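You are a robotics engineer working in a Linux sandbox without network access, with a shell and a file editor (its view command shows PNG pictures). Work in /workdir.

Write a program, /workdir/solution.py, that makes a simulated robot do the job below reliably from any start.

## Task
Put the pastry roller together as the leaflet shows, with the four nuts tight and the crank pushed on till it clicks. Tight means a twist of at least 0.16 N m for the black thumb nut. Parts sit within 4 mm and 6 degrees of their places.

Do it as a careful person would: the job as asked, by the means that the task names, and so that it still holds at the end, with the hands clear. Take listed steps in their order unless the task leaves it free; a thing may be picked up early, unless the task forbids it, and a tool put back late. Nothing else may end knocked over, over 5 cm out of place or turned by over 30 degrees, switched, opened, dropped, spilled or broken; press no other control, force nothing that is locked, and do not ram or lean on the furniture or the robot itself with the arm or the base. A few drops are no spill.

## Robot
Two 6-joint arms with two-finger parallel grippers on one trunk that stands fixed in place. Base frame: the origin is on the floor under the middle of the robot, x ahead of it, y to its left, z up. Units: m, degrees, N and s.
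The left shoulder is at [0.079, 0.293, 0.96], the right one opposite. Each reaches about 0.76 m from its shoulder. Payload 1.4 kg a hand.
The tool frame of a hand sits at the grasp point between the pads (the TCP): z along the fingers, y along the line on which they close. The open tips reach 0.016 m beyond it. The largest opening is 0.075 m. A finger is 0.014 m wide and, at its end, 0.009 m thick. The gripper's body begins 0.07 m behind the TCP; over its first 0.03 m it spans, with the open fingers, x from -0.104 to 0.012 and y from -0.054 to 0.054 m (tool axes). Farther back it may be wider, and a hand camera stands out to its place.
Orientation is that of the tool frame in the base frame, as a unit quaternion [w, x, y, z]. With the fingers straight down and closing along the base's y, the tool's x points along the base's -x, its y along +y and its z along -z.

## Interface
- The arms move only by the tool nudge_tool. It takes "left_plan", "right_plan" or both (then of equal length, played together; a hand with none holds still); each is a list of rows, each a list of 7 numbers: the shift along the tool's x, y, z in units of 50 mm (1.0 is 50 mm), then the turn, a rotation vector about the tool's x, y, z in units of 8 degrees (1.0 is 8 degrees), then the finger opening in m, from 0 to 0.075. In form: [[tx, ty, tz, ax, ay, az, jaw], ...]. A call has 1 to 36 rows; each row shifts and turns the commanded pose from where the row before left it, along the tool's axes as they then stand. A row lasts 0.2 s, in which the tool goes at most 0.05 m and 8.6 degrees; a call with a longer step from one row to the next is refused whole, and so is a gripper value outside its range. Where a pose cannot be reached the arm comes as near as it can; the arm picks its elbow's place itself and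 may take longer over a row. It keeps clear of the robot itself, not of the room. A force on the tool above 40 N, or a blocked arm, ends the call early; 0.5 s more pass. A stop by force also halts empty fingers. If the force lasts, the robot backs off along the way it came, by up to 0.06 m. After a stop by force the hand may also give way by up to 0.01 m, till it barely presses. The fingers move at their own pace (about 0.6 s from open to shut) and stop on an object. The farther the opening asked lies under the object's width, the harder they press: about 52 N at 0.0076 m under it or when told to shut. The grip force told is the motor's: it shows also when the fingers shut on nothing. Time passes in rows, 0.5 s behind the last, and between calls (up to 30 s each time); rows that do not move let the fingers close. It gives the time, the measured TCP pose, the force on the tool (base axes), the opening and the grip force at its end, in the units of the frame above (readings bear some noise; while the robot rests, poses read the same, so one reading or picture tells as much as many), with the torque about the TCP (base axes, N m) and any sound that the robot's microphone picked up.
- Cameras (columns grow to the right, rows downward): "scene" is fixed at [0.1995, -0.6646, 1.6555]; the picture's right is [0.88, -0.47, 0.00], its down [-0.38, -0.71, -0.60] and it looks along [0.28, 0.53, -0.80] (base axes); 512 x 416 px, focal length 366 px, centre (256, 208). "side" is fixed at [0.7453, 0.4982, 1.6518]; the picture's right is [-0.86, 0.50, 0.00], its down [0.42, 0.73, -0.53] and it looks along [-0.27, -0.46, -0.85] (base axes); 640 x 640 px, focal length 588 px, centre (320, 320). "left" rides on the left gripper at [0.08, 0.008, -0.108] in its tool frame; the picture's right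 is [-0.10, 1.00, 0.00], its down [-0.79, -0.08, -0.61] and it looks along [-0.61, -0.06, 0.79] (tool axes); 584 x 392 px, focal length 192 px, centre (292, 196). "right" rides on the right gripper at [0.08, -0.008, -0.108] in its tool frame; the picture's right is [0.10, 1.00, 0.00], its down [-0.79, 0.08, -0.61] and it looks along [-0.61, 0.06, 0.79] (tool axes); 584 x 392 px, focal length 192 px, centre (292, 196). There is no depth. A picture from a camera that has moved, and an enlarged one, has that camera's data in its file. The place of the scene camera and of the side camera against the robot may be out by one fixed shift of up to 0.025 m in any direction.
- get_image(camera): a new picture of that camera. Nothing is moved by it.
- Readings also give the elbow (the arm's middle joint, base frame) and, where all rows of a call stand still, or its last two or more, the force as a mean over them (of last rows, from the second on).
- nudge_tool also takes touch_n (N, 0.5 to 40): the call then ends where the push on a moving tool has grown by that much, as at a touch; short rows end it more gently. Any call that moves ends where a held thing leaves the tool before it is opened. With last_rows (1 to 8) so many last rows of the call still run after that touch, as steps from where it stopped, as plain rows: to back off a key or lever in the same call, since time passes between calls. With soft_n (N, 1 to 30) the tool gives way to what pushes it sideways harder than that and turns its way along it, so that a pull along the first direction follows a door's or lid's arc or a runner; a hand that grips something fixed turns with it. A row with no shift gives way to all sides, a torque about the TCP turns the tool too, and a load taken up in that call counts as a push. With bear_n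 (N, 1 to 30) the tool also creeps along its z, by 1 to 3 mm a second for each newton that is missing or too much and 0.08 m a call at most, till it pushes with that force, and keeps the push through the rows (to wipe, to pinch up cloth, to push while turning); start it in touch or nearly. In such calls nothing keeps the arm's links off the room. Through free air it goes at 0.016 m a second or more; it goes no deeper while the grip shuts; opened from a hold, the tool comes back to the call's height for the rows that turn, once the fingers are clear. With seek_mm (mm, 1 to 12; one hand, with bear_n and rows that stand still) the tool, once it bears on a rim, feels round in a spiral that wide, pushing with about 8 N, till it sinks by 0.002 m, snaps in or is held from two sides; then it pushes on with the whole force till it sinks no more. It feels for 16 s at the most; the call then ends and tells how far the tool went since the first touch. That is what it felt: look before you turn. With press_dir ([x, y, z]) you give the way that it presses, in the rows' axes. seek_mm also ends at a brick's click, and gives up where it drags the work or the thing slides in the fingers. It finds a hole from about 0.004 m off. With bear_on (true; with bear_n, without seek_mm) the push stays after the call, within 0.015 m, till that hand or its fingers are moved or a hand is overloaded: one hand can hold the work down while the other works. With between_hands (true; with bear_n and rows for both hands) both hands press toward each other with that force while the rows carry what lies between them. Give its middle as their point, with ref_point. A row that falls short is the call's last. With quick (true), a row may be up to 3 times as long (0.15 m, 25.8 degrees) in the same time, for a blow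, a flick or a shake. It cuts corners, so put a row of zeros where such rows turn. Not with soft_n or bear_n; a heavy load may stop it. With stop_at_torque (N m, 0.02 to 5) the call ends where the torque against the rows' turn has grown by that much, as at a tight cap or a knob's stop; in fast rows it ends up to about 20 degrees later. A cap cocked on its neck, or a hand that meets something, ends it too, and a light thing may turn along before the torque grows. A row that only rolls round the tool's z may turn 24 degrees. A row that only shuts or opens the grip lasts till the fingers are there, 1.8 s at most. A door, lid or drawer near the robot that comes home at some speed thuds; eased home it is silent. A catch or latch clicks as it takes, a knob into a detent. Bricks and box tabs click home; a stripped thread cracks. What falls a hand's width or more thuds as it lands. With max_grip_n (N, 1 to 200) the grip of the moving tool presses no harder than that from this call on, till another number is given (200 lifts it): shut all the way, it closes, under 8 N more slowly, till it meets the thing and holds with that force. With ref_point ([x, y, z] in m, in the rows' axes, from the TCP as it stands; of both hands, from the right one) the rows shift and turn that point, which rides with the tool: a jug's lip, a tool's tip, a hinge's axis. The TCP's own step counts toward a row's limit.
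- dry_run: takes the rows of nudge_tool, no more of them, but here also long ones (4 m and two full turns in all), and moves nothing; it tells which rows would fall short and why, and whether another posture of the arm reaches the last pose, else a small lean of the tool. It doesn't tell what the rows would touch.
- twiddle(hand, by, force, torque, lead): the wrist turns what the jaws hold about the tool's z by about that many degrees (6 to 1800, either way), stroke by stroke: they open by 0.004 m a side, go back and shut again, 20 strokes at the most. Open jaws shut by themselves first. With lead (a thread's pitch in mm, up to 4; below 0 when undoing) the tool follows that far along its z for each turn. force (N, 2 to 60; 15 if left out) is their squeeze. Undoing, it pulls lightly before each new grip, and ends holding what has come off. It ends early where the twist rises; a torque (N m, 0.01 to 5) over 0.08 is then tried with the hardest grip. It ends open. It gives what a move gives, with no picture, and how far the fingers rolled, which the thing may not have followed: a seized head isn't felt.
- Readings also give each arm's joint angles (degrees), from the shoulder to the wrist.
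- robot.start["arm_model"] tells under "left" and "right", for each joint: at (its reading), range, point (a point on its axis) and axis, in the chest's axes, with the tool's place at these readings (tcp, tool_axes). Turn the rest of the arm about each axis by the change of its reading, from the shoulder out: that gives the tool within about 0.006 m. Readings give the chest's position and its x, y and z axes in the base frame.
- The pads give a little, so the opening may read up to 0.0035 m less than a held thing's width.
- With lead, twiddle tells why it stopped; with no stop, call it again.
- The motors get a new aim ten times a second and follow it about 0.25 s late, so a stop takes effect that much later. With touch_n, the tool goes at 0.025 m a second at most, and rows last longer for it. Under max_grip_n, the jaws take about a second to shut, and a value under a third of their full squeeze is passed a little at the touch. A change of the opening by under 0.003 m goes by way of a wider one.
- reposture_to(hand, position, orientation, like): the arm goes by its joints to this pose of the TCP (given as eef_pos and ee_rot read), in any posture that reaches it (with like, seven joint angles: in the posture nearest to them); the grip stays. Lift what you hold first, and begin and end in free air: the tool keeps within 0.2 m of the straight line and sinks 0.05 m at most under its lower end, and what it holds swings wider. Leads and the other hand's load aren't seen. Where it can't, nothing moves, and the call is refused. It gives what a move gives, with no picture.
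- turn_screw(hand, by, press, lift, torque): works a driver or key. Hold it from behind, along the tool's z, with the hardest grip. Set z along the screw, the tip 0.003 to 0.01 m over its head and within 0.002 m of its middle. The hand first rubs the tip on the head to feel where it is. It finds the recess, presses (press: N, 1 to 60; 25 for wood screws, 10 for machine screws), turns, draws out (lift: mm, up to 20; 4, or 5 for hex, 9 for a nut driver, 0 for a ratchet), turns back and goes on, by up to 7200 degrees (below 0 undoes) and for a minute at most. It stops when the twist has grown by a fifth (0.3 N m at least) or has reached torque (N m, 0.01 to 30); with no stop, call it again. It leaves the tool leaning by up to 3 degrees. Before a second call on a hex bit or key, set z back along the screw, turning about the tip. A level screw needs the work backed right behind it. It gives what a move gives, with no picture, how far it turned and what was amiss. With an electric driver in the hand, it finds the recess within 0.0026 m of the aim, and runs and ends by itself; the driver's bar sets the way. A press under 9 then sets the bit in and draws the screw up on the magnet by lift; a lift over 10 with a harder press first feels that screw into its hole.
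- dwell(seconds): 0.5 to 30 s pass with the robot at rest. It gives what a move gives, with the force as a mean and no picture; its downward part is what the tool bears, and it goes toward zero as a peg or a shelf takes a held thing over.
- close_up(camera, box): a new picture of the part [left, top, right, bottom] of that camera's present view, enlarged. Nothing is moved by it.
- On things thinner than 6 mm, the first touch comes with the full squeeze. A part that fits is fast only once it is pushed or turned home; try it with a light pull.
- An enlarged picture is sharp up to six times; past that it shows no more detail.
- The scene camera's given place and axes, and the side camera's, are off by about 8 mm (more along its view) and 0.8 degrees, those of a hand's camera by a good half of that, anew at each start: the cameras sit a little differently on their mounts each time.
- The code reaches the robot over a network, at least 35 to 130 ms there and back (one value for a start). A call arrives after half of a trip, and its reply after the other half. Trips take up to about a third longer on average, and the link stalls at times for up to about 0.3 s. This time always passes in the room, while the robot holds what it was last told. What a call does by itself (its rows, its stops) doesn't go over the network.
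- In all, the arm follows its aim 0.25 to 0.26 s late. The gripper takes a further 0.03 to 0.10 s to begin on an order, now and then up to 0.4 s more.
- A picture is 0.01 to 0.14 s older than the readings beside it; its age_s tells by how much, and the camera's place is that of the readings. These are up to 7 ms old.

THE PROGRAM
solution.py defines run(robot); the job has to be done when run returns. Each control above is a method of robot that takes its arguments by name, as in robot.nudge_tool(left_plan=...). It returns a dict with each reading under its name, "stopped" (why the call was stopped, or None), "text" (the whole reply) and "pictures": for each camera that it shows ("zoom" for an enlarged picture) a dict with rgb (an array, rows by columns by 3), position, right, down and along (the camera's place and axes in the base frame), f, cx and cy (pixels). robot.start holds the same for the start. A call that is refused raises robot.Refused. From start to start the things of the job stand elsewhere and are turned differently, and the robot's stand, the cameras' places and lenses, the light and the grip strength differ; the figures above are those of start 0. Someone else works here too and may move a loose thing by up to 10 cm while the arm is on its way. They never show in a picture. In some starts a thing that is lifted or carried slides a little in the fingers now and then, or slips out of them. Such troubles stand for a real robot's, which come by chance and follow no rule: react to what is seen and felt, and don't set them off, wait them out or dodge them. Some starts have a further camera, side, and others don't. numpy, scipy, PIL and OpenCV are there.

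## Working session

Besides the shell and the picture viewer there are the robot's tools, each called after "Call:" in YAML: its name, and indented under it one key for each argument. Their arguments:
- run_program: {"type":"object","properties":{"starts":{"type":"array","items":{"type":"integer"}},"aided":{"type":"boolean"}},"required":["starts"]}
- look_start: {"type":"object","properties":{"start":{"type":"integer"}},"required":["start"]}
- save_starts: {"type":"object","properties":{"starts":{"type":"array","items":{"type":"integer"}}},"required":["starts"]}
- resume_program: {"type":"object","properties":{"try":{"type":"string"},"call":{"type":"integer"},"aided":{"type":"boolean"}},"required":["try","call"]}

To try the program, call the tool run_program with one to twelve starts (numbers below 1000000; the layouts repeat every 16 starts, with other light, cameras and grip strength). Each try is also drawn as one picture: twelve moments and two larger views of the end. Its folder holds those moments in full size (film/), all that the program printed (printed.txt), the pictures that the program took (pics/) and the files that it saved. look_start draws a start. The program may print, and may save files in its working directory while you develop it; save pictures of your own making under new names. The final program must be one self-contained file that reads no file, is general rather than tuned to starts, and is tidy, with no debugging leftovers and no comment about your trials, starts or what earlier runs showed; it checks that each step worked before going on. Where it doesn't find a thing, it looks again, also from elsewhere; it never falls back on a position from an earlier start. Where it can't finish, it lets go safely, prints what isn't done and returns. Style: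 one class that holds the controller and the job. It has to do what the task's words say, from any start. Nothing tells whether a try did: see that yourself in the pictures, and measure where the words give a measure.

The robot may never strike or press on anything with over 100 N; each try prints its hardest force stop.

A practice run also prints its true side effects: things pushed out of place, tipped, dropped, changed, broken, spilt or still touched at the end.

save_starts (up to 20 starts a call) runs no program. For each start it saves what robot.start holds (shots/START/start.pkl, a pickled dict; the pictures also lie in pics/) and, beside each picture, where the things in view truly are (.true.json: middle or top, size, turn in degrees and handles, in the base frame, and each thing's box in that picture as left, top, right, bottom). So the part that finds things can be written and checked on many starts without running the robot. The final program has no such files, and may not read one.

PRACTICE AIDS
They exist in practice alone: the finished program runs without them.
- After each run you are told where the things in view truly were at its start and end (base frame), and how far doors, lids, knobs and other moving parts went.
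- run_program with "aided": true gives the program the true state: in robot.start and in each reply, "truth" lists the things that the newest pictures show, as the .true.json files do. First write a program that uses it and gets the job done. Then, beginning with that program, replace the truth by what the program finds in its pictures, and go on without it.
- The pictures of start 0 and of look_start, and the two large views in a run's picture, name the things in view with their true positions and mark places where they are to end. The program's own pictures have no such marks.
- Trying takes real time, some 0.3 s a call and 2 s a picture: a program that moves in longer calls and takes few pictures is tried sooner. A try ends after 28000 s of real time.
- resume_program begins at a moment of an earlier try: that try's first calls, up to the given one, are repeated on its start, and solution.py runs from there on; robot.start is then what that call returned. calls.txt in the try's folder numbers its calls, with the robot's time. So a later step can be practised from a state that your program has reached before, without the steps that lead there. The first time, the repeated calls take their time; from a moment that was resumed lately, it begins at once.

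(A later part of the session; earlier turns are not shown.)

```bash
cd /workdir && wc -l src/*.py dev/wrap.py && cat mk.sh && cat dev/r6.py && cat src/a_geo.py src/b_shape.py
```

```text
   226 src/a_geo.py
   355 src/b_shape.py
   249 src/c_vis.py
   656 src/d_ctl.py
   173 src/e_plan.py
   327 src/f_act.py
   101 src/g_nut.py
    40 src/h_crank.py
   108 src/i_job.py
   148 dev/wrap.py
  2383 total
#!/bin/bash
cd /workdir; cat src/*.py > dev/core.py; cat dev/core.py dev/wrap.py "$@" > solution.py; python3 -m py_compile solution.py
def run(robot):
    a=Dev(robot)
    try:
        a.work()
    except (Exception,Capped): print(traceback.format_exc()[-500:]); a.dump()
    import resource; log('END cpu %.0f mem %.0f'%(time.process_time(),resource.getrusage(0).ru_maxrss/1e3))
"""Puts the pastry roller together.

Every part is a small edge model that is fitted to the hand cameras' pictures.  The machine's
base doubles as the target on which the arms calibrate themselves.  Poses are 4 x 4 matrices in
metres, angles are in degrees, and the drawings of the parts are in millimetres.
"""
from collections import Counter
from contextlib import suppress
from itertools import chain
from types import SimpleNamespace as Record

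import cv2
import numpy as np
from scipy.spatial import ConvexHull
from scipy.spatial.transform import Rotation

MM = 1e-3
X, Y, Z = range(3)
EX, EY, EZ = AXES = np.eye(3)
SIDE = {"left": 1, "right": -1}
norm = np.linalg.norm


# ------------------------------------------------------------------------------------ geometry

def unit(v):
    return v / (norm(v, axis=-1, keepdims=True) + 1e-12)


def shift(x=0.0, y=0.0, z=0.0):
    offset = np.stack(np.broadcast_arrays(x, y, z), -1)
    pose = np.tile(np.eye(4), offset.shape[:-1] + (1, 1))
    pose[..., :3, 3] = offset
    return pose


def turn(axis, degrees):
    angle = np.radians(degrees)
    pose = np.tile(np.eye(4), np.shape(angle) + (1, 1))
    i, j = (axis + 1) % 3, (axis + 2) % 3
    pose[..., i, i] = pose[..., j, j] = np.cos(angle)
    pose[..., j, i], pose[..., i, j] = np.sin(angle), -np.sin(angle)
    return pose


def inv(pose):
    return np.linalg.inv(pose)


def origin(pose):
    return pose[..., :3, 3]


def act(pose, points):
    return points @ np.swapaxes(pose[..., :3, :3], -1, -2) + pose[..., None, :3, 3]


def twist(x):
    """The pose that belongs to a shift and a rotation vector in degrees."""
    x = np.asarray(x, float)
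    pose = shift(x[..., 0], x[..., 1], x[..., 2])
    spin = Rotation.from_rotvec(x[..., 3:].reshape(-1, 3), degrees=True)
    pose[..., :3, :3] = spin.as_matrix().reshape(x.shape[:-1] + (3, 3))
    return pose


def untwist(pose):
    spin = Rotation.from_matrix(pose[..., :3, :3].reshape(-1, 3, 3)).as_rotvec(degrees=True)
    return np.concatenate([origin(pose), spin.reshape(pose.shape[:-2] + (3,))], -1)


def apart(a, b):
    """The distance and the angle between two poses."""
    x = untwist(inv(a) @ b)
    return norm(x[..., :3], axis=-1), norm(x[..., 3:], axis=-1)


def miss(a, b, way=np.zeros(3)):
    """One measure (m) for the gap between two poses; it counts little along the given way."""
    gap, way = origin(a - b), unit(way)
    return np.hypot(norm(gap - 0.7 * way * (gap @ way)), 0.03 * np.radians(apart(a, b)[1]))


def between(a, b, fractions):
    return a @ twist(np.outer(fractions, untwist(inv(a) @ b)))


def spiral(width, count, turns=3):
    """Shifts in the x-y plane that circle out to the width and back."""
    phase = np.linspace(0, np.pi, count)
    radius = width * np.sin(phase)
    return shift(radius * np.cos(2 * turns * phase), radius * np.sin(2 * turns * phase))


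def scatter(radius, spacing):
    """Points that cover a disc evenly, from its middle outward; the middle comes twice."""
    k = np.r_[0, np.arange((2 * radius / spacing) ** 2)]
    return spacing / 2 * np.sqrt(k)[:, None] * turn(Z, 137.5 * k)[:, :2, 0]


def heading(pose):
    return np.degrees(np.arctan2(pose[..., 1, 0], pose[..., 0, 0]))


def around(pose, radius):
    """The square area (x0, x1, y0, y1) around a pose."""
    return (origin(pose)[:2, None] + [-radius, radius]).ravel()


def grid(*axes):
    return [a.ravel() for a in np.meshgrid(*axes, indexing="ij")]


def spread(shifts, turns, pose=np.eye(4), pivot=np.zeros(3)):
    """The covariance of a pose in its own axes, from deviations (mm, degrees) in outer axes."""
    back = np.kron(np.eye(2), pose[:3, :3].T)
    back[:3, 3:] = np.radians(np.cross(pivot, pose[:3, :3]).T)
    return back @ np.diag(np.r_[np.ones(3) * shifts * MM, np.ones(3) * turns] ** 2) @ back.T


def ramp(value, none, full):
    return np.clip((value - none) / (full - none), 0, 1)


# ---------------------------------------------------------------------------------- kinematics

SHOULDER = {hand: np.array([0.06, 0.3 * side, 0.96]) for hand, side in SIDE.items()}
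HIP, UPPER_ARM, FOREARM, WRIST, ELBOW_BEND = 0.02, 0.264, 0.2522, 0.074, 13.76
FLANGE_TO_TCP = shift(0.044, 0, 0.1663)
JOINT_LOW = np.array([-115, -80, 35, -87, -87, -117])
JOINT_HIGH = np.array([115, 116, 170, 87, 87, 117])
OVERRUN = np.array([2, 2, 3, 0.5, 0.5, 0.5])    # how far an aim may lie beyond these limits
STIFFNESS = np.array([80, 80, 80, 25, 20, 12])  # N m a radian


def link_pitches(q):
    return np.cumsum(q[..., 1:4], -1) - [0, ELBOW_BEND, 0]


def friction(q):
    """How far each joint trails its aim; at the shoulder that grows with the arm's reach."""
    moment = np.abs(np.sin(np.radians(link_pitches(q))) @ [0.54, 0.315, 0.072])
    return np.array([0.2, 0.16 + moment, 0.48, 0.31, 0.33, 0.3])


def forward(hand, q):
    """The tool's pose, the elbow and the wrist for the joint angles q."""
    swing = shift(*SHOULDER[hand]) @ turn(Z, q[..., 0]) @ shift(HIP)
    links = swing[..., None, :, :] @ turn(Y, link_pitches(q))
    lengths = np.array([[UPPER_ARM], [FOREARM], [WRIST]])
    joints = origin(swing)[..., None, :] + np.cumsum(links[..., :3, 2] * lengths, -2)
    flange = links[..., 2, :, :] @ turn(X, q[..., 4]) @ turn(Z, q[..., 5])
    flange[..., :3, 3] = joints[..., 2, :]
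    return flange @ FLANGE_TO_TCP, joints[..., 0, :], joints[..., 1, :]


def to_polar(q):
    """Joint angles as swing, the wrist's radius and height, pitch and the last two joints."""
    pitch = link_pitches(q)
    radius = np.sin(np.radians(pitch[..., :2])) @ [UPPER_ARM, FOREARM]
    height = np.cos(np.radians(pitch[..., :2])) @ [UPPER_ARM, FOREARM]
    return np.stack([q[..., 0], radius, height, pitch[..., 2], q[..., 4], q[..., 5]], -1)


def from_polar(p):
    swing, radius, height, pitch, lean, roll = np.moveaxis(p, -1, 0)
    fold = (radius ** 2 + height ** 2 - UPPER_ARM ** 2 - FOREARM ** 2) / (2 * UPPER_ARM * FOREARM)
    fold = np.arccos(np.clip(fold, -1, 1))
    shoulder = np.degrees(np.arctan2(radius, height)
                          - np.arctan2(FOREARM * np.sin(fold), UPPER_ARM + FOREARM * np.cos(fold)))
    elbow = np.degrees(fold) + ELBOW_BEND
    return np.stack([swing, shoulder, elbow, pitch - shoulder - elbow, lean, roll], -1)


def backward(hand, pose):
    """The joint angles for a pose of the tool; beyond the joints' limits if it is out of reach."""
    flange = pose @ inv(FLANGE_TO_TCP)
    x, y, z = np.moveaxis(origin(flange) - SHOULDER[hand], -1, 0)
    swing = np.degrees(np.arctan2(y, x))
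    m = turn(Z, -swing) @ flange
    pitch = np.arctan2(m[..., 0, 2], m[..., 2, 2]) % (2 * np.pi)
    lean = np.arcsin(np.clip(-m[..., 1, 2], -1, 1))
    roll = np.arctan2(m[..., 1, 0], m[..., 1, 1])
    return from_polar(np.stack([swing, np.hypot(x, y) - HIP - WRIST * np.sin(pitch),
                                z - WRIST * np.cos(pitch), *np.degrees([pitch, lean, roll])], -1))


def slack(q):
    """How far the tightest joint is from its limit."""
    return np.minimum(q - JOINT_LOW, JOINT_HIGH - q).min(-1)


def leeway(q):
    """The slack of the joints; an arm that is almost stretched out has little."""
    return np.minimum(slack(q), (q[..., 2] - 28) / 2)


def hanging(yaw, pitch=0.0, roll=0.0):
    """A tool that points down, then leans away from its camera's side by the pitch."""
    return turn(Z, yaw) @ turn(Y, 180 - np.asarray(pitch)) @ turn(X, roll)


# An arm's errors: joint offsets, sag of three links, place of its foot, place of its tool.
ARM_ERRORS = np.r_[0.7, 1.0, 1.5, 2.5, 1.7, 2.2, 0.4, 0.4, 0.4,
                   7 * MM, 4 * MM, 4 * MM, 0.6, 0.8, 0.5, 3 * MM, 3 * MM, 3 * MM, 0.4, 0.4, 0.4]


def joint_errors(q, errors):
    sag = errors[..., 6:9] * np.sin(np.radians(link_pitches(q)))
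    return errors[..., :6] + sag @ np.eye(6)[1:4]


def foot_error(hand, errors):
    return shift(*SHOULDER[hand]) @ twist(errors[..., 9:15]) @ shift(*-SHOULDER[hand])


def true_pose(hand, q, errors):
    tool = forward(hand, q + joint_errors(q, errors))[0]
    return foot_error(hand, errors) @ tool @ twist(errors[..., 15:])


def true_joints(hand, pose, errors):
    q = backward(hand, inv(foot_error(hand, errors)) @ pose @ inv(twist(errors[15:])))
    return q - joint_errors(q - errors[:6], errors)


# -------------------------------------------------------------------------------------- shapes
# A shape has edges (point, tangent, the normals of two faces, radius of a rod's outline),
# convex solids, and spots of paint (point, normal, colour).

GREEN, GOLD, WHITE, RED, BLACK, STEEL, RIDGED, TIN = range(8)


def piece(edges=(), solids=(), paint=()):
    return Record(edges=list(edges), solids=list(solids), paint=list(paint))


def join(*pieces):
    return piece(*(sum((getattr(p, key) for p in pieces), []) for key in vars(piece())))


def lines(points, face=EZ, other=None, radius=0.0, step=2.5):
    points, edges = np.array(points, float), []
        count = max(1, round(norm(b - a) / step))
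        edges += [np.r_[a + (b - a) * (k + 0.5) / count, unit(b - a), face,
                        face if other is None else other, radius] for k in range(count)]
    return piece(edges)


def rectangle(x0, x1, y0, y1, z, step=2.5):
    return lines([(x0, y0, z), (x1, y0, z), (x1, y1, z), (x0, y1, z), (x0, y0, z)], step=step)


def spokes(axis, count):
    angle = np.arange(count)[:, None] * 2 * np.pi / count
    return np.roll(np.abs(axis), 1) * np.cos(angle) + np.roll(np.abs(axis), 2) * np.sin(angle)


def ring(centre, face, radius, rim=False):
    return piece([np.r_[centre + radius * d, np.cross(face, d), face, d if rim else face, 0]
                  for d in spokes(face, max(12, round(2.2 * radius)))])


def spots(points, normal, colour):
    return piece(paint=[np.r_[p, normal, colour] for p in points])


def box(low, high, colour=None, step=2.5):
    """A box; its edges are left out if the step is None."""
    ends = np.array([low, high], float)
    pieces = [piece(solids=[np.stack(grid(*ends.T), 1)])]
    for axis in range(3):
        u, v = (axis + 1) % 3, (axis + 2) % 3
        for i, j in zip(*grid((0, 1), (0, 1))) if step else ():
            edge = ends.copy()
            edge[:, u], edge[:, v] = ends[i, u], ends[j, v]
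            pieces.append(lines(edge, AXES[u] * (2 * i - 1), AXES[v] * (2 * j - 1), step=step))
        for i in (0, 1) if colour is not None else ():
            where = [[i] if k == axis else (0.15, 0.38, 0.62, 0.85) if extent > 50 else (0.2, 0.8)
                     for k, extent in enumerate(ends[1] - ends[0])]
            pieces.append(spots(ends[0] + np.stack(grid(*where), 1) * (ends[1] - ends[0]),
                                AXES[axis] * (2 * i - 1), colour))
    return join(*pieces)


def rod(a, b, radius, colour=None, ends=(True, True), step=2.5):
    a, b = np.array(a, float), np.array(b, float)
    axis = unit(b - a)
    around = spokes(axis, 10)
    pieces = [piece(solids=[np.r_[a + radius * around, b + radius * around]])]
    pieces += [lines([a, b], np.zeros(3), radius=r, step=step) for r in (radius, -radius) if step]
    for end, face, drawn in zip((a, b), (-axis, axis), ends):
        if drawn:
            pieces.append(ring(end, face, radius, rim=True))
        if drawn and colour is not None:
            pieces.append(spots(end + 0.7 * radius * around, face, colour))
    if colour is not None:
        pieces += [spots([a + (b - a) * k + radius * d for k in (0.3, 0.7)], d, colour)
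                   for d in around]
    return join(*pieces)


def shape(*pieces, rounded=False, **facts):
    whole = join(*pieces)
    edges, paint = np.reshape(whole.edges, (-1, 13)), np.reshape(whole.paint, (-1, 7))
    edges[:, [0, 1, 2, 12]] *= MM
    paint[:, :3] *= MM
    solids = [np.array(corners, float) * MM for corners in whole.solids]
    planes = [np.resize(np.unique(ConvexHull(corners).equations.round(6), axis=0), (12, 4))
              for corners in solids]
    return Record(edges=edges, paint=paint, solids=solids, planes=np.reshape(planes, (-1, 12, 4)),
                  corners=np.concatenate(solids or [edges[:, :3]]),
                  skin=skin(solids, 7 * MM) if solids else None, rounded=rounded, **facts)


def combined(bodies):
    """The edges and solids of several bodies, each in its pose, as one body."""
    edges = [np.c_[act(pose, body.edges[:, :3]),
                   (body.edges[:, 3:12].reshape(-1, 3) @ pose[:3, :3].T).reshape(-1, 9),
                   body.edges[:, 12]] for body, pose in bodies]
    return Record(edges=np.concatenate(edges), rounded=False,
                  planes=np.concatenate([body.planes @ inv(pose) for body, pose in bodies]))


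def skin(solids, step):
    """Points all over the surface of some solids."""
    points = []
    for corners in solids:
        for a, b, c in corners[ConvexHull(corners).simplices]:
            count = int(np.ceil(max(norm(a - b), norm(b - c), norm(c - a)) / step))
            u, v = grid(*[np.linspace(0, 1, count + 1)] * 2)
            points.append((a + np.outer(u, b - a) + np.outer(v, c - a))[u + v < 1.001])
    points = np.concatenate(points)
    first = np.unique(np.round(points / step), axis=0, return_index=True)[1]
    return np.concatenate([points[first], *solids])


STUDS = [(x, y) for x in (70, -70) for y in (28, -28)]
PLATE_TOP, STUD_TOP = 15, 145
FRAMES = {"pan": (45.2, 110.8), "feed table": (-109.2, -46.3)}


def base_shape():
    pieces = [box((-94.6, -114.8, 2), (94.6, 114.8, PLATE_TOP), step=5),
              spots(zip(*grid((-85, -30, 30, 65), (-102, -20, 20, 102), [PLATE_TOP])), EZ, GREEN)]
    for x, y in STUDS:
        pieces += [rod((x, y, PLATE_TOP), (x, y, STUD_TOP - 1), 3.95, ends=(False, False), step=7),
                   ring(np.array([x, y, STUD_TOP]), EZ, 3)]
    for y0, y1 in FRAMES.values():
        pieces += [rectangle(-58.6, 58.6, y0, y1, 19.8, step=7),
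                   rectangle(-56.1, 56.1, y0 + 2.5, y1 - 2.5, 19.8, step=7)]
    arrow = [(-3.5, -105.3), (3.5, -105.3), (3.5, -78.1), (9.4, -78.1), (0, -54.2), (-9.4, -78.1),
             (-3.5, -78.1), (-3.5, -105.3)]
    pieces += [lines([(78.2 + x, y, 16) for x, y in arrow]),
               spots([(78.2, y, 16) for y in range(-98, -62, 5)], EZ, GOLD)]
    return shape(*pieces, anchor=(0, 0, PLATE_TOP, GREEN), period=360, grain=8)


def block_shape(height, colour, grooves):
    pieces = [box((-11, -40, 0), (11, 40, height), colour)]
    for z, face in ((0, -EZ), (height, EZ)):
        pieces += [ring(np.array([0, y, z]), face, 5) for y in (28, -28)]
        if z in grooves:
            pieces[0].edges = [e for e in pieces[0].edges if abs(e[1]) > 6.6 or e[2] != z]
            pieces += [lines([(-11, y, z), (11, y, z)], face) for y in (6.6, -6.6)]
            pieces += [lines([(11 * side, 6.6 * np.cos(a), z - 6.6 * np.sin(a) * face[2])
                              for a in np.linspace(0, np.pi, 7)], EX * side, face)
                       for side in (1, -1)]
    return shape(*pieces, anchor=(0, 14, height / 2, colour), period=180, grain=4)


def roller_shape(end):
    return shape(rod((-56, 0, 0), (56, 0, 0), 19.4, STEEL),
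                 rod((56, 0, 0), (end, 0, 0), 6, ends=(False, True), step=1.2),
                 rod((-84, 0, 0), (-56, 0, 0), 6, ends=(False, False)),
                 rod((-95, 0, 0), (-84, 0, 0), 20.8, WHITE),
                 anchor=(-89.5, 0, 0, RIDGED), period=360, grain=5)


def nut_shape():
    return shape(rod((0, 0, 6), (0, 0, 18), 13.2, BLACK, step=2),
                 rod((0, 0, 0), (0, 0, 6), 8.5, ends=(True, False)),
                 ring(18 * EZ, EZ, 4.3), ring(0 * EZ, -EZ, 4.3),
                 anchor=(0, 0, 11, BLACK), period=0, grain=3)


def crank_shape():
    return shape(rod((0, 0, 0), (20, 0, 0), 12.8, STEEL), ring(0 * EX, -EX, 6.3),
                 box((14, 11, -8), (20, 58, 8)),
                 rod((30, 50, 0), (58, 50, 0), 11, BLACK, ends=(False, False), step=1.5),
                 rod((20, 50, 0), (65, 50, 0), 8, ends=(False, True), step=None),
                 anchor=(44, 50, 0, BLACK), period=360, grain=4)


def pan_shape():
    walls = [((-54, -27, 0), (54, -24, 25.5)), ((-54, 24, 0), (54, 27, 25.5)),
             ((-54, -27, 0), (-51, 27, 25.5)), ((51, -27, 0), (54, 27, 25.5))]
    outside = box((-53.8, -26.8, 0.5), (53.8, 26.8, 25), GOLD)
    rim = np.array([(-51, -24, 25), (51, -24, 25), (51, 24, 25), (-51, 24, 25), (-51, -24, 25)])
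    return shape(piece(outside.edges, paint=outside.paint),
                 *[lines([a, b], EZ, np.cross(EZ, unit(b - a))) for a, b in zip(rim, rim[1:])],
                 *[box(low, high, step=None) for low, high in walls],
                 rounded=True, anchor=(0, 0, 13, GOLD), period=180, grain=5)


def feed_table_shape():
    return shape(box((-54, -27, 0), (-51, 27, 94), step=4), box((51, -27, 0), (54, 27, 94), step=4),
                 box((-51, -27, 76), (51, 27, 79), STEEL, step=4),
                 anchor=(0, 0, 79, STEEL), period=180, grain=6)


TRAY, TRAY_RIM, TRAY_FLOOR = np.array([168.5, 134.5, 0]), 13.5, 4


def tray_shape():
    quarter, angle = grid(np.arange(4), (0.01, 30, 60, 89.99))
    outs = turn(Z, 90 * quarter + angle)[:, :3, 0]
    middles, pieces = np.sign(outs) * (TRAY - 18), []
    for k in range(len(outs)):
        middle, out = middles[[k - 1, k]], outs[[k - 1, k]]
        rim, inner, foot = middle + 18 * out + TRAY_RIM * EZ, middle + 15 * out, middle + 14 * out
        face = unit(out.sum(0))
        pieces += [lines(rim, EZ, face, step=8), lines(inner + TRAY_RIM * EZ, EZ, -face, step=8),
                   lines(foot, face, -EZ, step=8),
                   spots(np.linspace(*rim - 1.5 * out, 2 + int(norm(rim[1] - rim[0]) / 15)), EZ, TIN),
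                   piece(solids=[np.r_[rim, foot, inner + TRAY_RIM * EZ, foot - 3 * out]])]
    return shape(*pieces, rounded=True)


SHAPES = {"base": base_shape(), "tray": tray_shape(),
          "cradle": shape(*[box((x - 7, -15, -21), (x + 7, 15, 4), step=None) for x in (68, -68)]),
          "riser": block_shape(40, GREEN, ()),
          "lower bearing": block_shape(20, GOLD, (20,)),
          "middle bearing": block_shape(40, WHITE, (0, 40)),
          "cap": block_shape(20, RED, (0,)),
          "long roller": roller_shape(100), "short roller": roller_shape(82),
          "nut": nut_shape(), "pan": pan_shape(), "feed table": feed_table_shape(),
          "crank": crank_shape()}
BLOCKS = ("riser", "lower bearing", "middle bearing", "cap")


def rests(kind):
    """The ways in which a part can lie on the table, each with the turns that set it upright."""
    if "roller" in kind:
        return [(shift(z=25 * MM), 0)]
    if kind == "crank":
        return [*[(shift(z=13 * MM) @ turn(X, angle), 0) for angle in (-2, 182)],
                (shift(z=4 * MM) @ turn(Y, -90) @ turn(Z, 17), 1)]
    ways = [(np.eye(4), 0), (turn(X, 90), 1), (turn(X, 180), 2), (turn(Y, 90), 2)]
    if kind in FRAMES:
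        ways.insert(1, (ways.pop()[0], 1))
    if kind in ("riser", "middle bearing"):
        del ways[2]
    if kind == "nut":
        del ways[3]
    return [(shift(z=-act(way, SHAPES[kind].corners)[:, 2].min()) @ way, turns) for way, turns in ways]


# The outline of a finger as the hand's camera sees it; y counts from the pad.
FINGER_OUTLINE = [(7, 21.6, -44.4), (7, 17.7, -35), (7, 13.3, -24.5), (7, 8.3, -12.5),
                  (7, 7.2, -8.9), (7, 5.6, 0.2), (7, 4.2, 8.3), (7, 2.6, 16.8), (7, 0.1, 16),
                  (-3.9, 0.3, 17.6), (-7.5, 0.2, 13.1), (-11.5, 0.2, 8.6), (-17.1, 0.2, 2.7),
                  (-23.8, 0.6, -5.2), (-30.7, 1.2, -12.2), (-38.7, 1.7, -21.4), (-43.9, 2.1, -26.9)]
# Its sections: z, the x of its back, its thickness.
FINGER_SECTIONS = [(16, -7, 9), (-14, -37, 9.5), (-60, -104, 27)]
FINGER = shape(*[piece(solids=[[(x, y, z) for z, back, thick in FINGER_SECTIONS[k:k + 2]
                                for x in (7, back) for y in (0, thick)]]) for k in (0, 1)])
PALM = shape(box((-104, -54, -100), (12, 54, -60), step=None),
             rod((-44, 0, -260), (-44, 0, -100), 42, ends=(False, False), step=None),
             box((68, -24, -132), (101, 24, -98), step=None),
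             box((0, -15, -150), (68, 15, -112), step=None))
PALM_SKIN = np.r_[skin(PALM.solids, 18 * MM),
                  np.stack(grid(np.linspace(-104, 12, 18), np.linspace(-54, 54, 17), [-59]), 1) * MM]


def finger_poses(gap):
    return [np.diag([1, side, 1, 1]) @ shift(y=gap / 2) for side in (1, -1)]


def hand_skin(gap):
    shut = np.r_[PALM_SKIN, FINGER.skin, FINGER.skin * [1, -1, 1]]
    sides = np.repeat([0, 0.5, -0.5], [len(PALM_SKIN), len(FINGER.skin), len(FINGER.skin)])
    return shut + np.multiply.outer(gap, np.outer(sides, EY))


def fingers_shape(gap):
    return shape(*[lines((np.array(FINGER_OUTLINE) + [0, gap / MM / 2, 0]) * [1, side, 1],
                         np.array([0.6, 0, -0.8]), step=1.5) for side in (1, -1)])


# ------------------------------------------------------------------------------ holds and seats

PAD = 9 * MM                                 # from the TCP to the middle of the finger tips


def block_grips(height):
    return [(X, 22, grid([0], (0, 14, -14, 28, -28), height - np.array([15, 12, 8, 4.5, 1, -1.5]))),
            (Z, height, grid((0, 4.5, -4.5), (15, -15, 31, -31), [height / 2]))]


# How a part can be held: its axis along which the fingers close, its width there, and where.
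GRIPS = {"riser": block_grips(40), "middle bearing": block_grips(40),
         "lower bearing": block_grips(20), "cap": block_grips(20),
         "long roller": [(Y, 38.8, grid((-3, 12, -18), [0], [0]))],
         "short roller": [(Y, 38.8, grid((-3, 12, -18), [0], [0]))],
         "nut": [(Y, 27.6, grid([0], [0], (8, 11.5, 14, 17, 19.5)))],
         "pan": [(Y, 54, grid((0, 20, -20, 38, -38), [0], (12, 17, 22))),
                 (Y, 3, grid((0, 20, -20, 36, -36), (25.5, -25.5), (16, 22)))],
         "feed table": [(Y, 54, grid((0, 20, -20), [0], [77])),
                        (X, 3, grid((52.5, -52.5), (0, 14, -14), (91, 94)))],
         "crank": [(X, 51, grid([39.5], (50, 53), (0, 3))), (X, 20, grid([10], [0], (2, 5))),
                   (Y, 25.6, grid([3.5], [0], [2])), (Z, 25.6, grid([12], [0], [0]))]}


def holds(kind, lying):
    """The tool's poses in a part's frame that hold it from above if it lies in one of the given
    poses, with their widths and costs."""
    poses, widths, costs = [], [], []
    for axis, width, points in GRIPS[kind]:
        points = np.stack(points, 1) * MM
        index, flip, pitch = grid(np.arange(len(points)), (0, 180), np.arange(0, 360, 7.5))
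        frame = (turn(Z, 90), np.eye(4), turn(X, 90))[axis]
        poses.append(shift(*points[index].T) @ frame @ turn(Z, flip) @ turn(Y, pitch) @ shift(z=-PAD))
        widths.append(np.full(len(index), width * MM))
        depths = (act(lying, SHAPES[kind].corners)[..., 2:].max(1) - act(lying, points)[..., 2]).max(0)
        costs.append(norm((points[index] - SHAPES[kind].skin.mean(0))[:, :2], axis=1) / 0.015
                     + 6 * ramp(depths[index], 4.5 * MM, -1.5 * MM) + ramp(depths[index], 12 * MM, 4.5 * MM))
    poses, widths, costs = map(np.concatenate, (poses, widths, costs))
    tools = lying[:, None] @ poses
    usable = ((tools[..., 2, 2] < -0.55) & (np.abs(tools[..., 2, 1]) < 0.3)).any(0)
    if "roller" in kind:
        usable &= poses[:, 2, 2] < 0
    return Record(poses=poses[usable], widths=widths[usable], costs=costs[usable])


def spins(kind):
    """The turns of a round part in its own frame that leave it as it is."""
    if "roller" in kind:
        return turn(X, np.arange(0, 360, 7.5))
    return turn(Z, np.arange(0, 360, 15) if kind == "nut" else [0])


def twins(kind):
    """All the turns of a part in its own frame that leave it as it is."""
    return turn(Z, [0, 180]) if kind in (*BLOCKS, *FRAMES) else spins(kind)


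def seat(kind, x, y, z):
    """A part's place on the base (mm).

    It has all the part's poses there with their costs, its way in, the distance at which the part
    meets a rim if it is off, its play at that rim, how far it may sink by itself, and the poses in
    which it may be found after that.
    """
    poses, way_in, rim, play, drop = twins(kind), (STUD_TOP + 8 - z) * EZ, STUD_TOP - z, 2.4, 0
    if kind in BLOCKS:
        drop = min(32, 134 - z)
    elif kind in FRAMES:
        way_in, rim, drop = 20 * EZ, 7, 45
    elif "roller" in kind:
        way_in, rim = way_in + 10 * EZ, 19
    costs = np.zeros(len(poses))
    landings = shift(z=np.arange(0, (8 if kind == "nut" else drop * (kind in BLOCKS)) + 3, 6) * MM)
    if kind == "crank":
        # The roller gives way to the push, so the hand needs room beyond the crank's place.
        depth, skew, lever = grid((-4, 1), (0, 2, -2), np.arange(0, 360, 7.5))
        poses = shift(depth * MM) @ turn(Z, skew) @ turn(X, lever)
        costs, way_in, rim, play = 14 * (depth > 0) + 2 * np.abs(skew), 24 * EX, 11, 1.4
        landings = turn(X, np.arange(-90, 270, 15))
    pose = shift(x * MM, y * MM, z * MM)
    return Record(kind=kind, pose=pose, poses=pose @ poses, costs=costs, way_in=way_in * MM,
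                  rim=rim * MM, play=play * MM, drop=drop * MM, landings=pose @ landings)


LEAFLET = [*[seat("riser", x, 0, 15) for x in (70, -70)],
           *[seat("lower bearing", x, 0, 55) for x in (70, -70)], seat("long roller", 0, 0, 75),
           *[seat("middle bearing", x, 0, 75) for x in (70, -70)], seat("short roller", 0, 0, 115),
           *[seat("cap", x, 0, 115) for x in (70, -70)], *[seat("nut", x, y, 135) for x, y in STUDS],
           seat("pan", 0, 78, 15), seat("feed table", 0, -77.7, 15), seat("crank", 86, 0, 75)]
FIRST_STEP = {step.kind: number for number, step in reversed(list(enumerate(LEAFLET)))}
```

```bash
cd /workdir && cat src/f_act.py
```

```text
    # ---------------------------------------------------------------------- picking and placing

    def footing(self, thing):
        """How far a thing's lowest point is believed to be above the ground."""
        foot = act(thing.pose, thing.body.corners)[:, 2].min() - 2 * MM * ("roller" in thing.kind)
        return foot - self.ground(*thing.pose[:2, 3:])[0]

    def sight(self, thing, picture):
        """Measures a loose thing anew; tells whether the picture shows it there."""
        pose, middle, blocks = thing.pose, thing.body.skin.mean(0), self.blocks(thing)
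        if thing.astray:
            found = locate(thing.body, pose, picture, spread(5, 5, pose, middle), blocks)
        else:
            pose = shift(z=-self.footing(thing)) @ pose
            found = locate(thing.body, pose, picture, spread(
                np.array([5, 5, 2]), np.array([1.5, 1.5, 3]), pose, middle), blocks)
        if found.merit > FOUND and found.share > 0.25:
            thing.pose = found.pose
        if found.share > 0.45:
            thing.missing = thing.pose is not found.pose
        return thing.pose is found.pose

    def sight_around(self, thing, picture):
        """Measures the loose things next to a thing in the same picture; gives those that are no
        longer at their places."""
        gone = []
        for other in self.loose(*KIT, "long roller", "tray"):
            nearest = norm(act(other.pose, other.body.skin) - origin(thing.pose), axis=1).min()
            if other is thing or other.missing or nearest > 0.08:
                continue
            if other.kind != "tray":
                self.sight(other, picture)
                gone += [other] * other.missing
                continue
            other.pose[2, 3] = self.table() + np.clip(self.footing(thing), -3 * MM, 3 * MM)
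            doubt = spread(np.array([4, 4, 0.01]), np.array([0.01, 0.01, 0.7]), other.pose)
            found = locate(other.body, other.pose, picture, doubt, self.blocks(other))
            if found.merit > PLAIN:
                other.pose = found.pose
        return gone

    def holding(self, arm):
        return arm.load is not None and arm.gap > max(arm.width - 4 * MM, 0.6 * MM)

    def inspect(self, arm, slide=1.0):
        """Measures how the load sits in the hand, unless the machine hides it."""
        load = arm.load
        load.pose = self.pose(arm) @ arm.grip
        picture = self.photo_of(arm, act(load.pose, load.body.corners), 0.012)
        for slide in (slide, 2.5) if self.holding(arm) else ():
            doubt = spread(np.array([4 * slide, 0.8, 4 * slide]), np.array([1.5, 6 * slide, 1.5]),
                           arm.grip, act(inv(arm.grip), [PAD * EZ])[0])
            found = locate(load.body, load.pose, picture, doubt, self.blocks(load),
                           0.1 if slide < 1 else 0.01)
            if found.share < 0.45 and slide < 1:
                return
            if found.merit > (FOUND if slide > 2 else SURE):
                arm.grip, load.pose = inv(picture.tool) @ found.pose, found.pose
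                return
        raise Setback(f"the {load.kind} does not sit in the hand as it should")

    def go(self, arm, tool):
        self.attempt = arm, self.reach(arm, tool[None])[0]
        if not self.travel(*self.attempt):
            raise Setback("the arm did not get to where it had to go")

    @staticmethod
    def is_far(thing):
        return min(norm((origin(thing.pose) - shoulder)[:2]) for shoulder in SHOULDER.values()) > 0.6

    def hover_by(self, arm, thing, tool):
        """Hovers over a grasp and measures the thing and its neighbours, from farther off if the
        view is blocked."""
        for offset in (HOVER, (0.03, 0, 0.1)):
            self.go(arm, shift(*offset) @ tool)
            picture = self.photo_of(arm, act(thing.pose, thing.body.corners), 0.05)
            if self.sight(thing, picture):
                gone = self.sight_around(thing, picture)
                for other in gone:
                    self.refind(other)
                if gone or offset is not HOVER:
                    self.go(arm, shift(*HOVER) @ tool)
                return
            if thing.missing:
                break
        raise Setback(f"the {thing.kind} is not where it was", thing)

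    def approach(self, things, places):
        """Hovers over one of the things; gives a grasp that suits what the camera sees there."""
        plan = self.plan_fetch(things, places)
        for _ in range(4):
            if np.isinf(plan.cost) or plan.cost > STRAIN and self.is_far(things[0]):
                self.drag(things[0])
                plan = self.plan_fetch(things, places)
            if np.isinf(plan.cost):
                break
            arm, thing, hover = plan.arm, plan.thing, plan.tool
            self.open_freely(arm, plan.gap)
            self.hover_by(arm, thing, hover)
            plan = self.plan_pick(arm, thing, plan.places, self.relief(floor=-1), hover)
            if np.isinf(plan.cost):
                plan = self.plan_fetch([thing], places)
            elif np.all(np.array(apart(hover, plan.tool)) < (0.02, 17)):
                return plan
        raise Setback(f"no grasp for the {things[0].kind} is within reach")

    def pick(self, plan):
        arm, goal = plan.arm, plan.tool
        if abs(plan.gap - arm.jaw) > 3 * MM:
            self.set_jaws(arm, plan.gap)
        self.settle(arm, shift(*HOVER * 0.7) @ goal, 2.5 * MM, EZ, tries=3)
        self.glide(arm, goal, 0.012)
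        if miss(self.pose(arm), goal) < 9 * MM:
            self.settle(arm, goal, 1.6 * MM, tries=1)
            self.settle(arm, goal, 3.5 * MM, tries=2)
        if miss(self.pose(arm), goal) > 5 * MM:
            self.glide(arm, shift(*HOVER) @ goal)
            plan.thing.misses += 1
            raise Setback(f"the fingers did not get to the {plan.thing.kind}")
        self.set_jaws(arm, 0)
        arm.load, arm.grip, arm.width = plan.thing, plan.grip, plan.width
        if not self.holding(arm) or arm.gap > plan.width + 1.2 * MM:
            arm.load = None
            self.set_jaws(arm, plan.gap)
            self.glide(arm, shift(*HOVER) @ goal)
            plan.thing.misses += 1
            raise Setback(f"the fingers did not close on the {plan.thing.kind}", plan.thing)
        self.glide(arm, shift(*HOVER) @ goal)
        self.inspect(arm)
        plan.thing.misses = 0

    def release(self, arm, way_out, room=SEAT_ROOM):
        """Lets go; a heavy load's weight is handed over first, so that the arm does not spring."""
        if "roller" in arm.load.kind:
            self.ease(arm)
        self.set_jaws(arm, min(0.075, arm.gap + room))
        arm.load.pose, arm.load = self.pose(arm) @ arm.grip, None
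        self.glide(arm, shift(*way_out) @ self.pose(arm))

    def set_down(self, arm, places, planned=()):
        """Puts the load on a free spot, from where it is best taken to the places."""
        thing = arm.load
        thing.pose = self.pose(arm) @ arm.grip
        for stands in chain(planned, self.detours(thing, places, self.relief(floor=-1))):
            pose = self.plan_place(arm, stands)
            if pose is not None:
                break
        else:
            raise Setback(f"there is no room to put the {thing.kind} down")
        self.go(arm, shift(*HOVER) @ pose @ inv(arm.grip))
        self.glide(arm, pose @ inv(arm.grip), 0.012)
        self.release(arm, HOVER, stands.room)
        thing.pose, thing.astray, thing.regrasps = pose, False, thing.regrasps + 1
        if not self.sight(thing, self.photo_of(arm, act(pose, thing.body.corners), 0.03)):
            thing.missing = True

    def fetch(self, seat):
        """Takes a part for the seat, by way of a stand if need be; gives the arm that holds it."""
        things = self.loose(seat.kind)
        for _ in range(5):
            things = [thing for thing in things if not thing.missing] or things
            if things[0].missing:
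                self.refind(things[0])
            plan = self.approach(things, self.places_of(seat))
            self.pick(plan)
            arm, things = plan.arm, [plan.thing]
            if self.plan_place(arm, self.places_of(seat)) is not None:
                return arm
            self.set_down(arm, self.places_of(seat), [plan.places] * (plan.places.moves is LIFT))
        raise Setback(f"the {seat.kind} cannot be brought to its place")

    # -------------------------------------------------------------------------------- building

    def view_machine(self, arm):
        """Measures the load and the base; gives a picture, and the base's pose as the hand has to
        take it in this posture."""
        if arm.load is not None:
            self.inspect(arm, 0.5)
        for _ in range(2):
            picture = self.photo_of(arm, act(self.base.pose, self.base.body.corners), 0.005)
            found = self.sight_base([picture])
            if not found.good and found.share > 0.2:
                found = self.sight_base([picture], (8, 5, 3, 1.5, 0.7, 0.4), least=0.38)
            if found.good or found.share <= 0.2:
                return self.register(picture), found.pose
            self.read(self.robot.dwell(seconds=2))
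        raise Setback("the base is not where it was", self.base)

    def align(self, arm, local, within, way):
        """Brings the load to a pose in the base's frame; gives the base's pose for this posture."""
        for _ in range(4):
            _, base = self.view_machine(arm)
            goal, way_now = base @ local @ inv(arm.grip), base[:3, :3] @ way
            if miss(self.pose(arm), goal, way_now) < 1.3 * within:
                break
            self.settle(arm, goal, within, way_now)
        return base

    def hover_over(self, arm, seat):
        """Takes the load to the start of its way in; gives its pose there and the one in which to
        let go, both in the base's frame."""
        place = self.plan_place(arm, self.places_of(seat))
        if place is None:
            raise Setback(f"the {seat.kind} cannot be put in as it is held")
        local = inv(self.base.pose) @ place
        above = shift(*(seat.way_in - origin(local - seat.pose)).clip(0)) @ local
        self.go(arm, self.base.pose @ shift(z=0.008) @ above @ inv(arm.grip))
        return above, local

    def fingertips(self, thing, point, moves=LIFT):
        """The arm and the pose with which shut fingers best touch a thing at a point."""
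        yaw, pitch, roll = grid(np.arange(-180, 180, 15), np.arange(-45, 46, 7.5), np.arange(-48, 49, 8))
        tools = shift(*point) @ hanging(yaw, pitch, roll) @ shift(z=-17 * MM)
        relief, plans = self.relief(-1, thing), []
        for arm in self.arms:
            effort = np.abs(self.joints(arm, tools) - arm.q).max(1) / 20 + np.abs(roll) / 10
            plans.append((self.rate(arm, tools[None], 0, self.table(), effort, relief, moves), arm))
        best, arm = min(plans, key=lambda plan: plan[0].costs[0])
        if np.isinf(best.costs[0]):
            raise Setback(f"the {thing.kind} is out of reach")
        self.set_jaws(arm, 0)
        return arm, tools[best.columns[0]]

    def press(self, thing, local):
        """Pushes down on a part with shut fingers, as far as a point in the base's frame."""
        arm, tool = self.fingertips(thing, act(self.base.pose, [local])[0])
        above, below = shift(z=np.array([0.04, -0.012])) @ inv(self.base.pose) @ tool
        self.go(arm, self.base.pose @ above)
        _, base = self.view_machine(arm)
        self.settle(arm, base @ above, 1.5 * MM, EZ)
        self.glide(arm, base @ below, 0.01, rest=1)
        self.glide(arm, base @ above, start=base @ below)
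        self.open_freely(arm, 0.05)

    def drag(self, thing):
        """Draws a part that cannot be grasped to a better place, with shut fingers on top of it."""
        points = act(thing.pose, thing.body.skin)
        top = points[points[:, 2] > points[:, 2].max() - 1.5 * MM]
        before = top[norm(top - top.mean(0), axis=1).argmin()]
        spot, pull = act(inv(thing.pose), [before]), shift(*self.plan_drag(thing))
        arm, tool = self.fingertips(thing, before, np.r_[[pull], LIFT])
        self.hover_by(arm, thing, tool)
        tool = shift(*act(thing.pose, spot)[0] - before) @ tool
        depth = 4 * MM + 0.03 * norm(origin(tool)[:2] - SHOULDER[arm.name][:2]) ** 2
        self.glide(arm, shift(z=0.015) @ tool)
        self.settle(arm, shift(z=0.01) @ tool, 2 * MM, tries=2)
        tools = shift(z=np.array([0.01, -depth, -depth, 0.04])) @ [tool, tool, pull @ tool, pull @ tool]
        self.follow(arm, self.legs(arm, tools), 0.008)
        self.open_freely(arm, 0.05)
        thing.pose = pull @ thing.pose
        self.refind(thing)

    def onlooker(self, point):
        """An arm whose camera has a point of the machine in view."""
        arm = min(self.arms, key=lambda arm: norm(origin(self.pose(arm)) - point))
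        if norm(origin(self.pose(arm)) - point) > 0.18:
            arm = self.nearer_arm(point)
            self.look_at(arm, point, 0.28)
        return arm

    def seating(self, thing, seat):
        """Finds a part on the base, at its seat or stuck above it; gives its offset from there."""
        place = origin(self.base.pose @ seat.pose)
        doubt = spread(1.5, np.array([6 if seat.kind == "crank" else 1.5, 1.5, 1.5]))
        arm, postures = self.onlooker(place), []
        for _ in range(3):
            if postures:
                self.look_at(arm, place, 0.26, postures)
            picture, base = self.view_machine(arm)
            fits = [locate(thing.body, pose, picture, doubt, self.blocks(thing))
                    for pose in base @ seat.landings]
            best = max(fits, key=lambda found: found.merit + 0.12 * (found is fits[0]))
            if best.merit > FOUND:
                thing.pose = self.base.pose @ inv(base) @ best.pose
                return untwist(inv(base @ seat.pose) @ best.pose)
            postures.append(arm.q)
        raise Setback(f"the {thing.kind} is not on the base", thing)

    def enter(self, arm, seat):
        """Takes the load a little way into its seat; if it meets the rim, it feels for the way in
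        at spots ever farther around.

        Gives the tool's pose there, and the one in which to let go.
        """
        above, local = self.hover_over(arm, seat)
        way, axes = unit(seat.way_in), turn(Y, 90 * (seat.kind == "crank"))
        if "roller" in seat.kind:
            above = shift(z=0.026) @ local
        start, end = origin(np.array([above, local]) - seat.pose) @ way
        depths = np.maximum([start, seat.rim - 7 * MM, seat.rim - 12 * MM], end) - start
        spots, bias = scatter(4.5 * MM, seat.play), np.zeros(2)
        for group in np.split(spots, range(4, len(spots), 6)):
            base = self.align(arm, above, (1.7 if seat.kind in FRAMES else 1) * MM, way)
            frame, last = base @ axes, [self.pose(arm)]
            for spot in group:
                poses = frame @ shift(*spot - bias, depths) @ inv(axes) @ above
                tools = poses @ inv(arm.grip)
                ran = self.follow(arm, self.legs(arm, [*last, *tools[:2]]), 0.006)
                error = origin(self.pose(arm) @ arm.grip - poses[1]) @ frame[:3, :3]
                last = [tools[1], tools[0]]
                if ran and error[Z] < 4.5 * MM:
                    ran, last[0] = self.glide(arm, tools[2], 0.006, tools[1]), tools[2]
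                    if origin(self.pose(arm) @ arm.grip - poses[2]) @ frame[:3, Z] < 5.5 * MM:
                        return tools[2], base @ local @ inv(arm.grip)
                if not (ran and self.holding(arm)):
                    break
                bias += 0.6 * (error[:2].clip(-4 * MM, 4 * MM) - bias)
            self.glide(arm, base @ above @ inv(arm.grip), start=last[0] if ran else None)
        raise Setback(f"the {seat.kind} does not go in")

    def insert(self, arm, seat):
        """Lowers the load to its seat and lets go."""
        entered, seated = self.enter(arm, seat)
        self.glide(arm, seated, 0.012, start=entered)
        top = self.base.pose @ shift(*seat.way_in) @ seat.pose
        self.release(arm, max(0.03, origin(top - seated @ arm.grip)[Z]) * EZ)

    def confirm(self, thing, seat):
        """Makes sure that a part sits at its place; a block that sticks is pressed home."""
        for _ in range(4):
            offset = self.seating(thing, seat)
            if seat.kind not in BLOCKS or offset[Z] < 3.5 * MM:
                break
            self.press(thing, origin(seat.pose) + thing.body.corners[:, Z].max() * EZ)
        if norm(offset[:3] * [1, 1, 0.7]) > 3.8 * MM or norm(offset[3:]) > 5:
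            raise Setback(f"the {thing.kind} does not sit at its place", thing)
```

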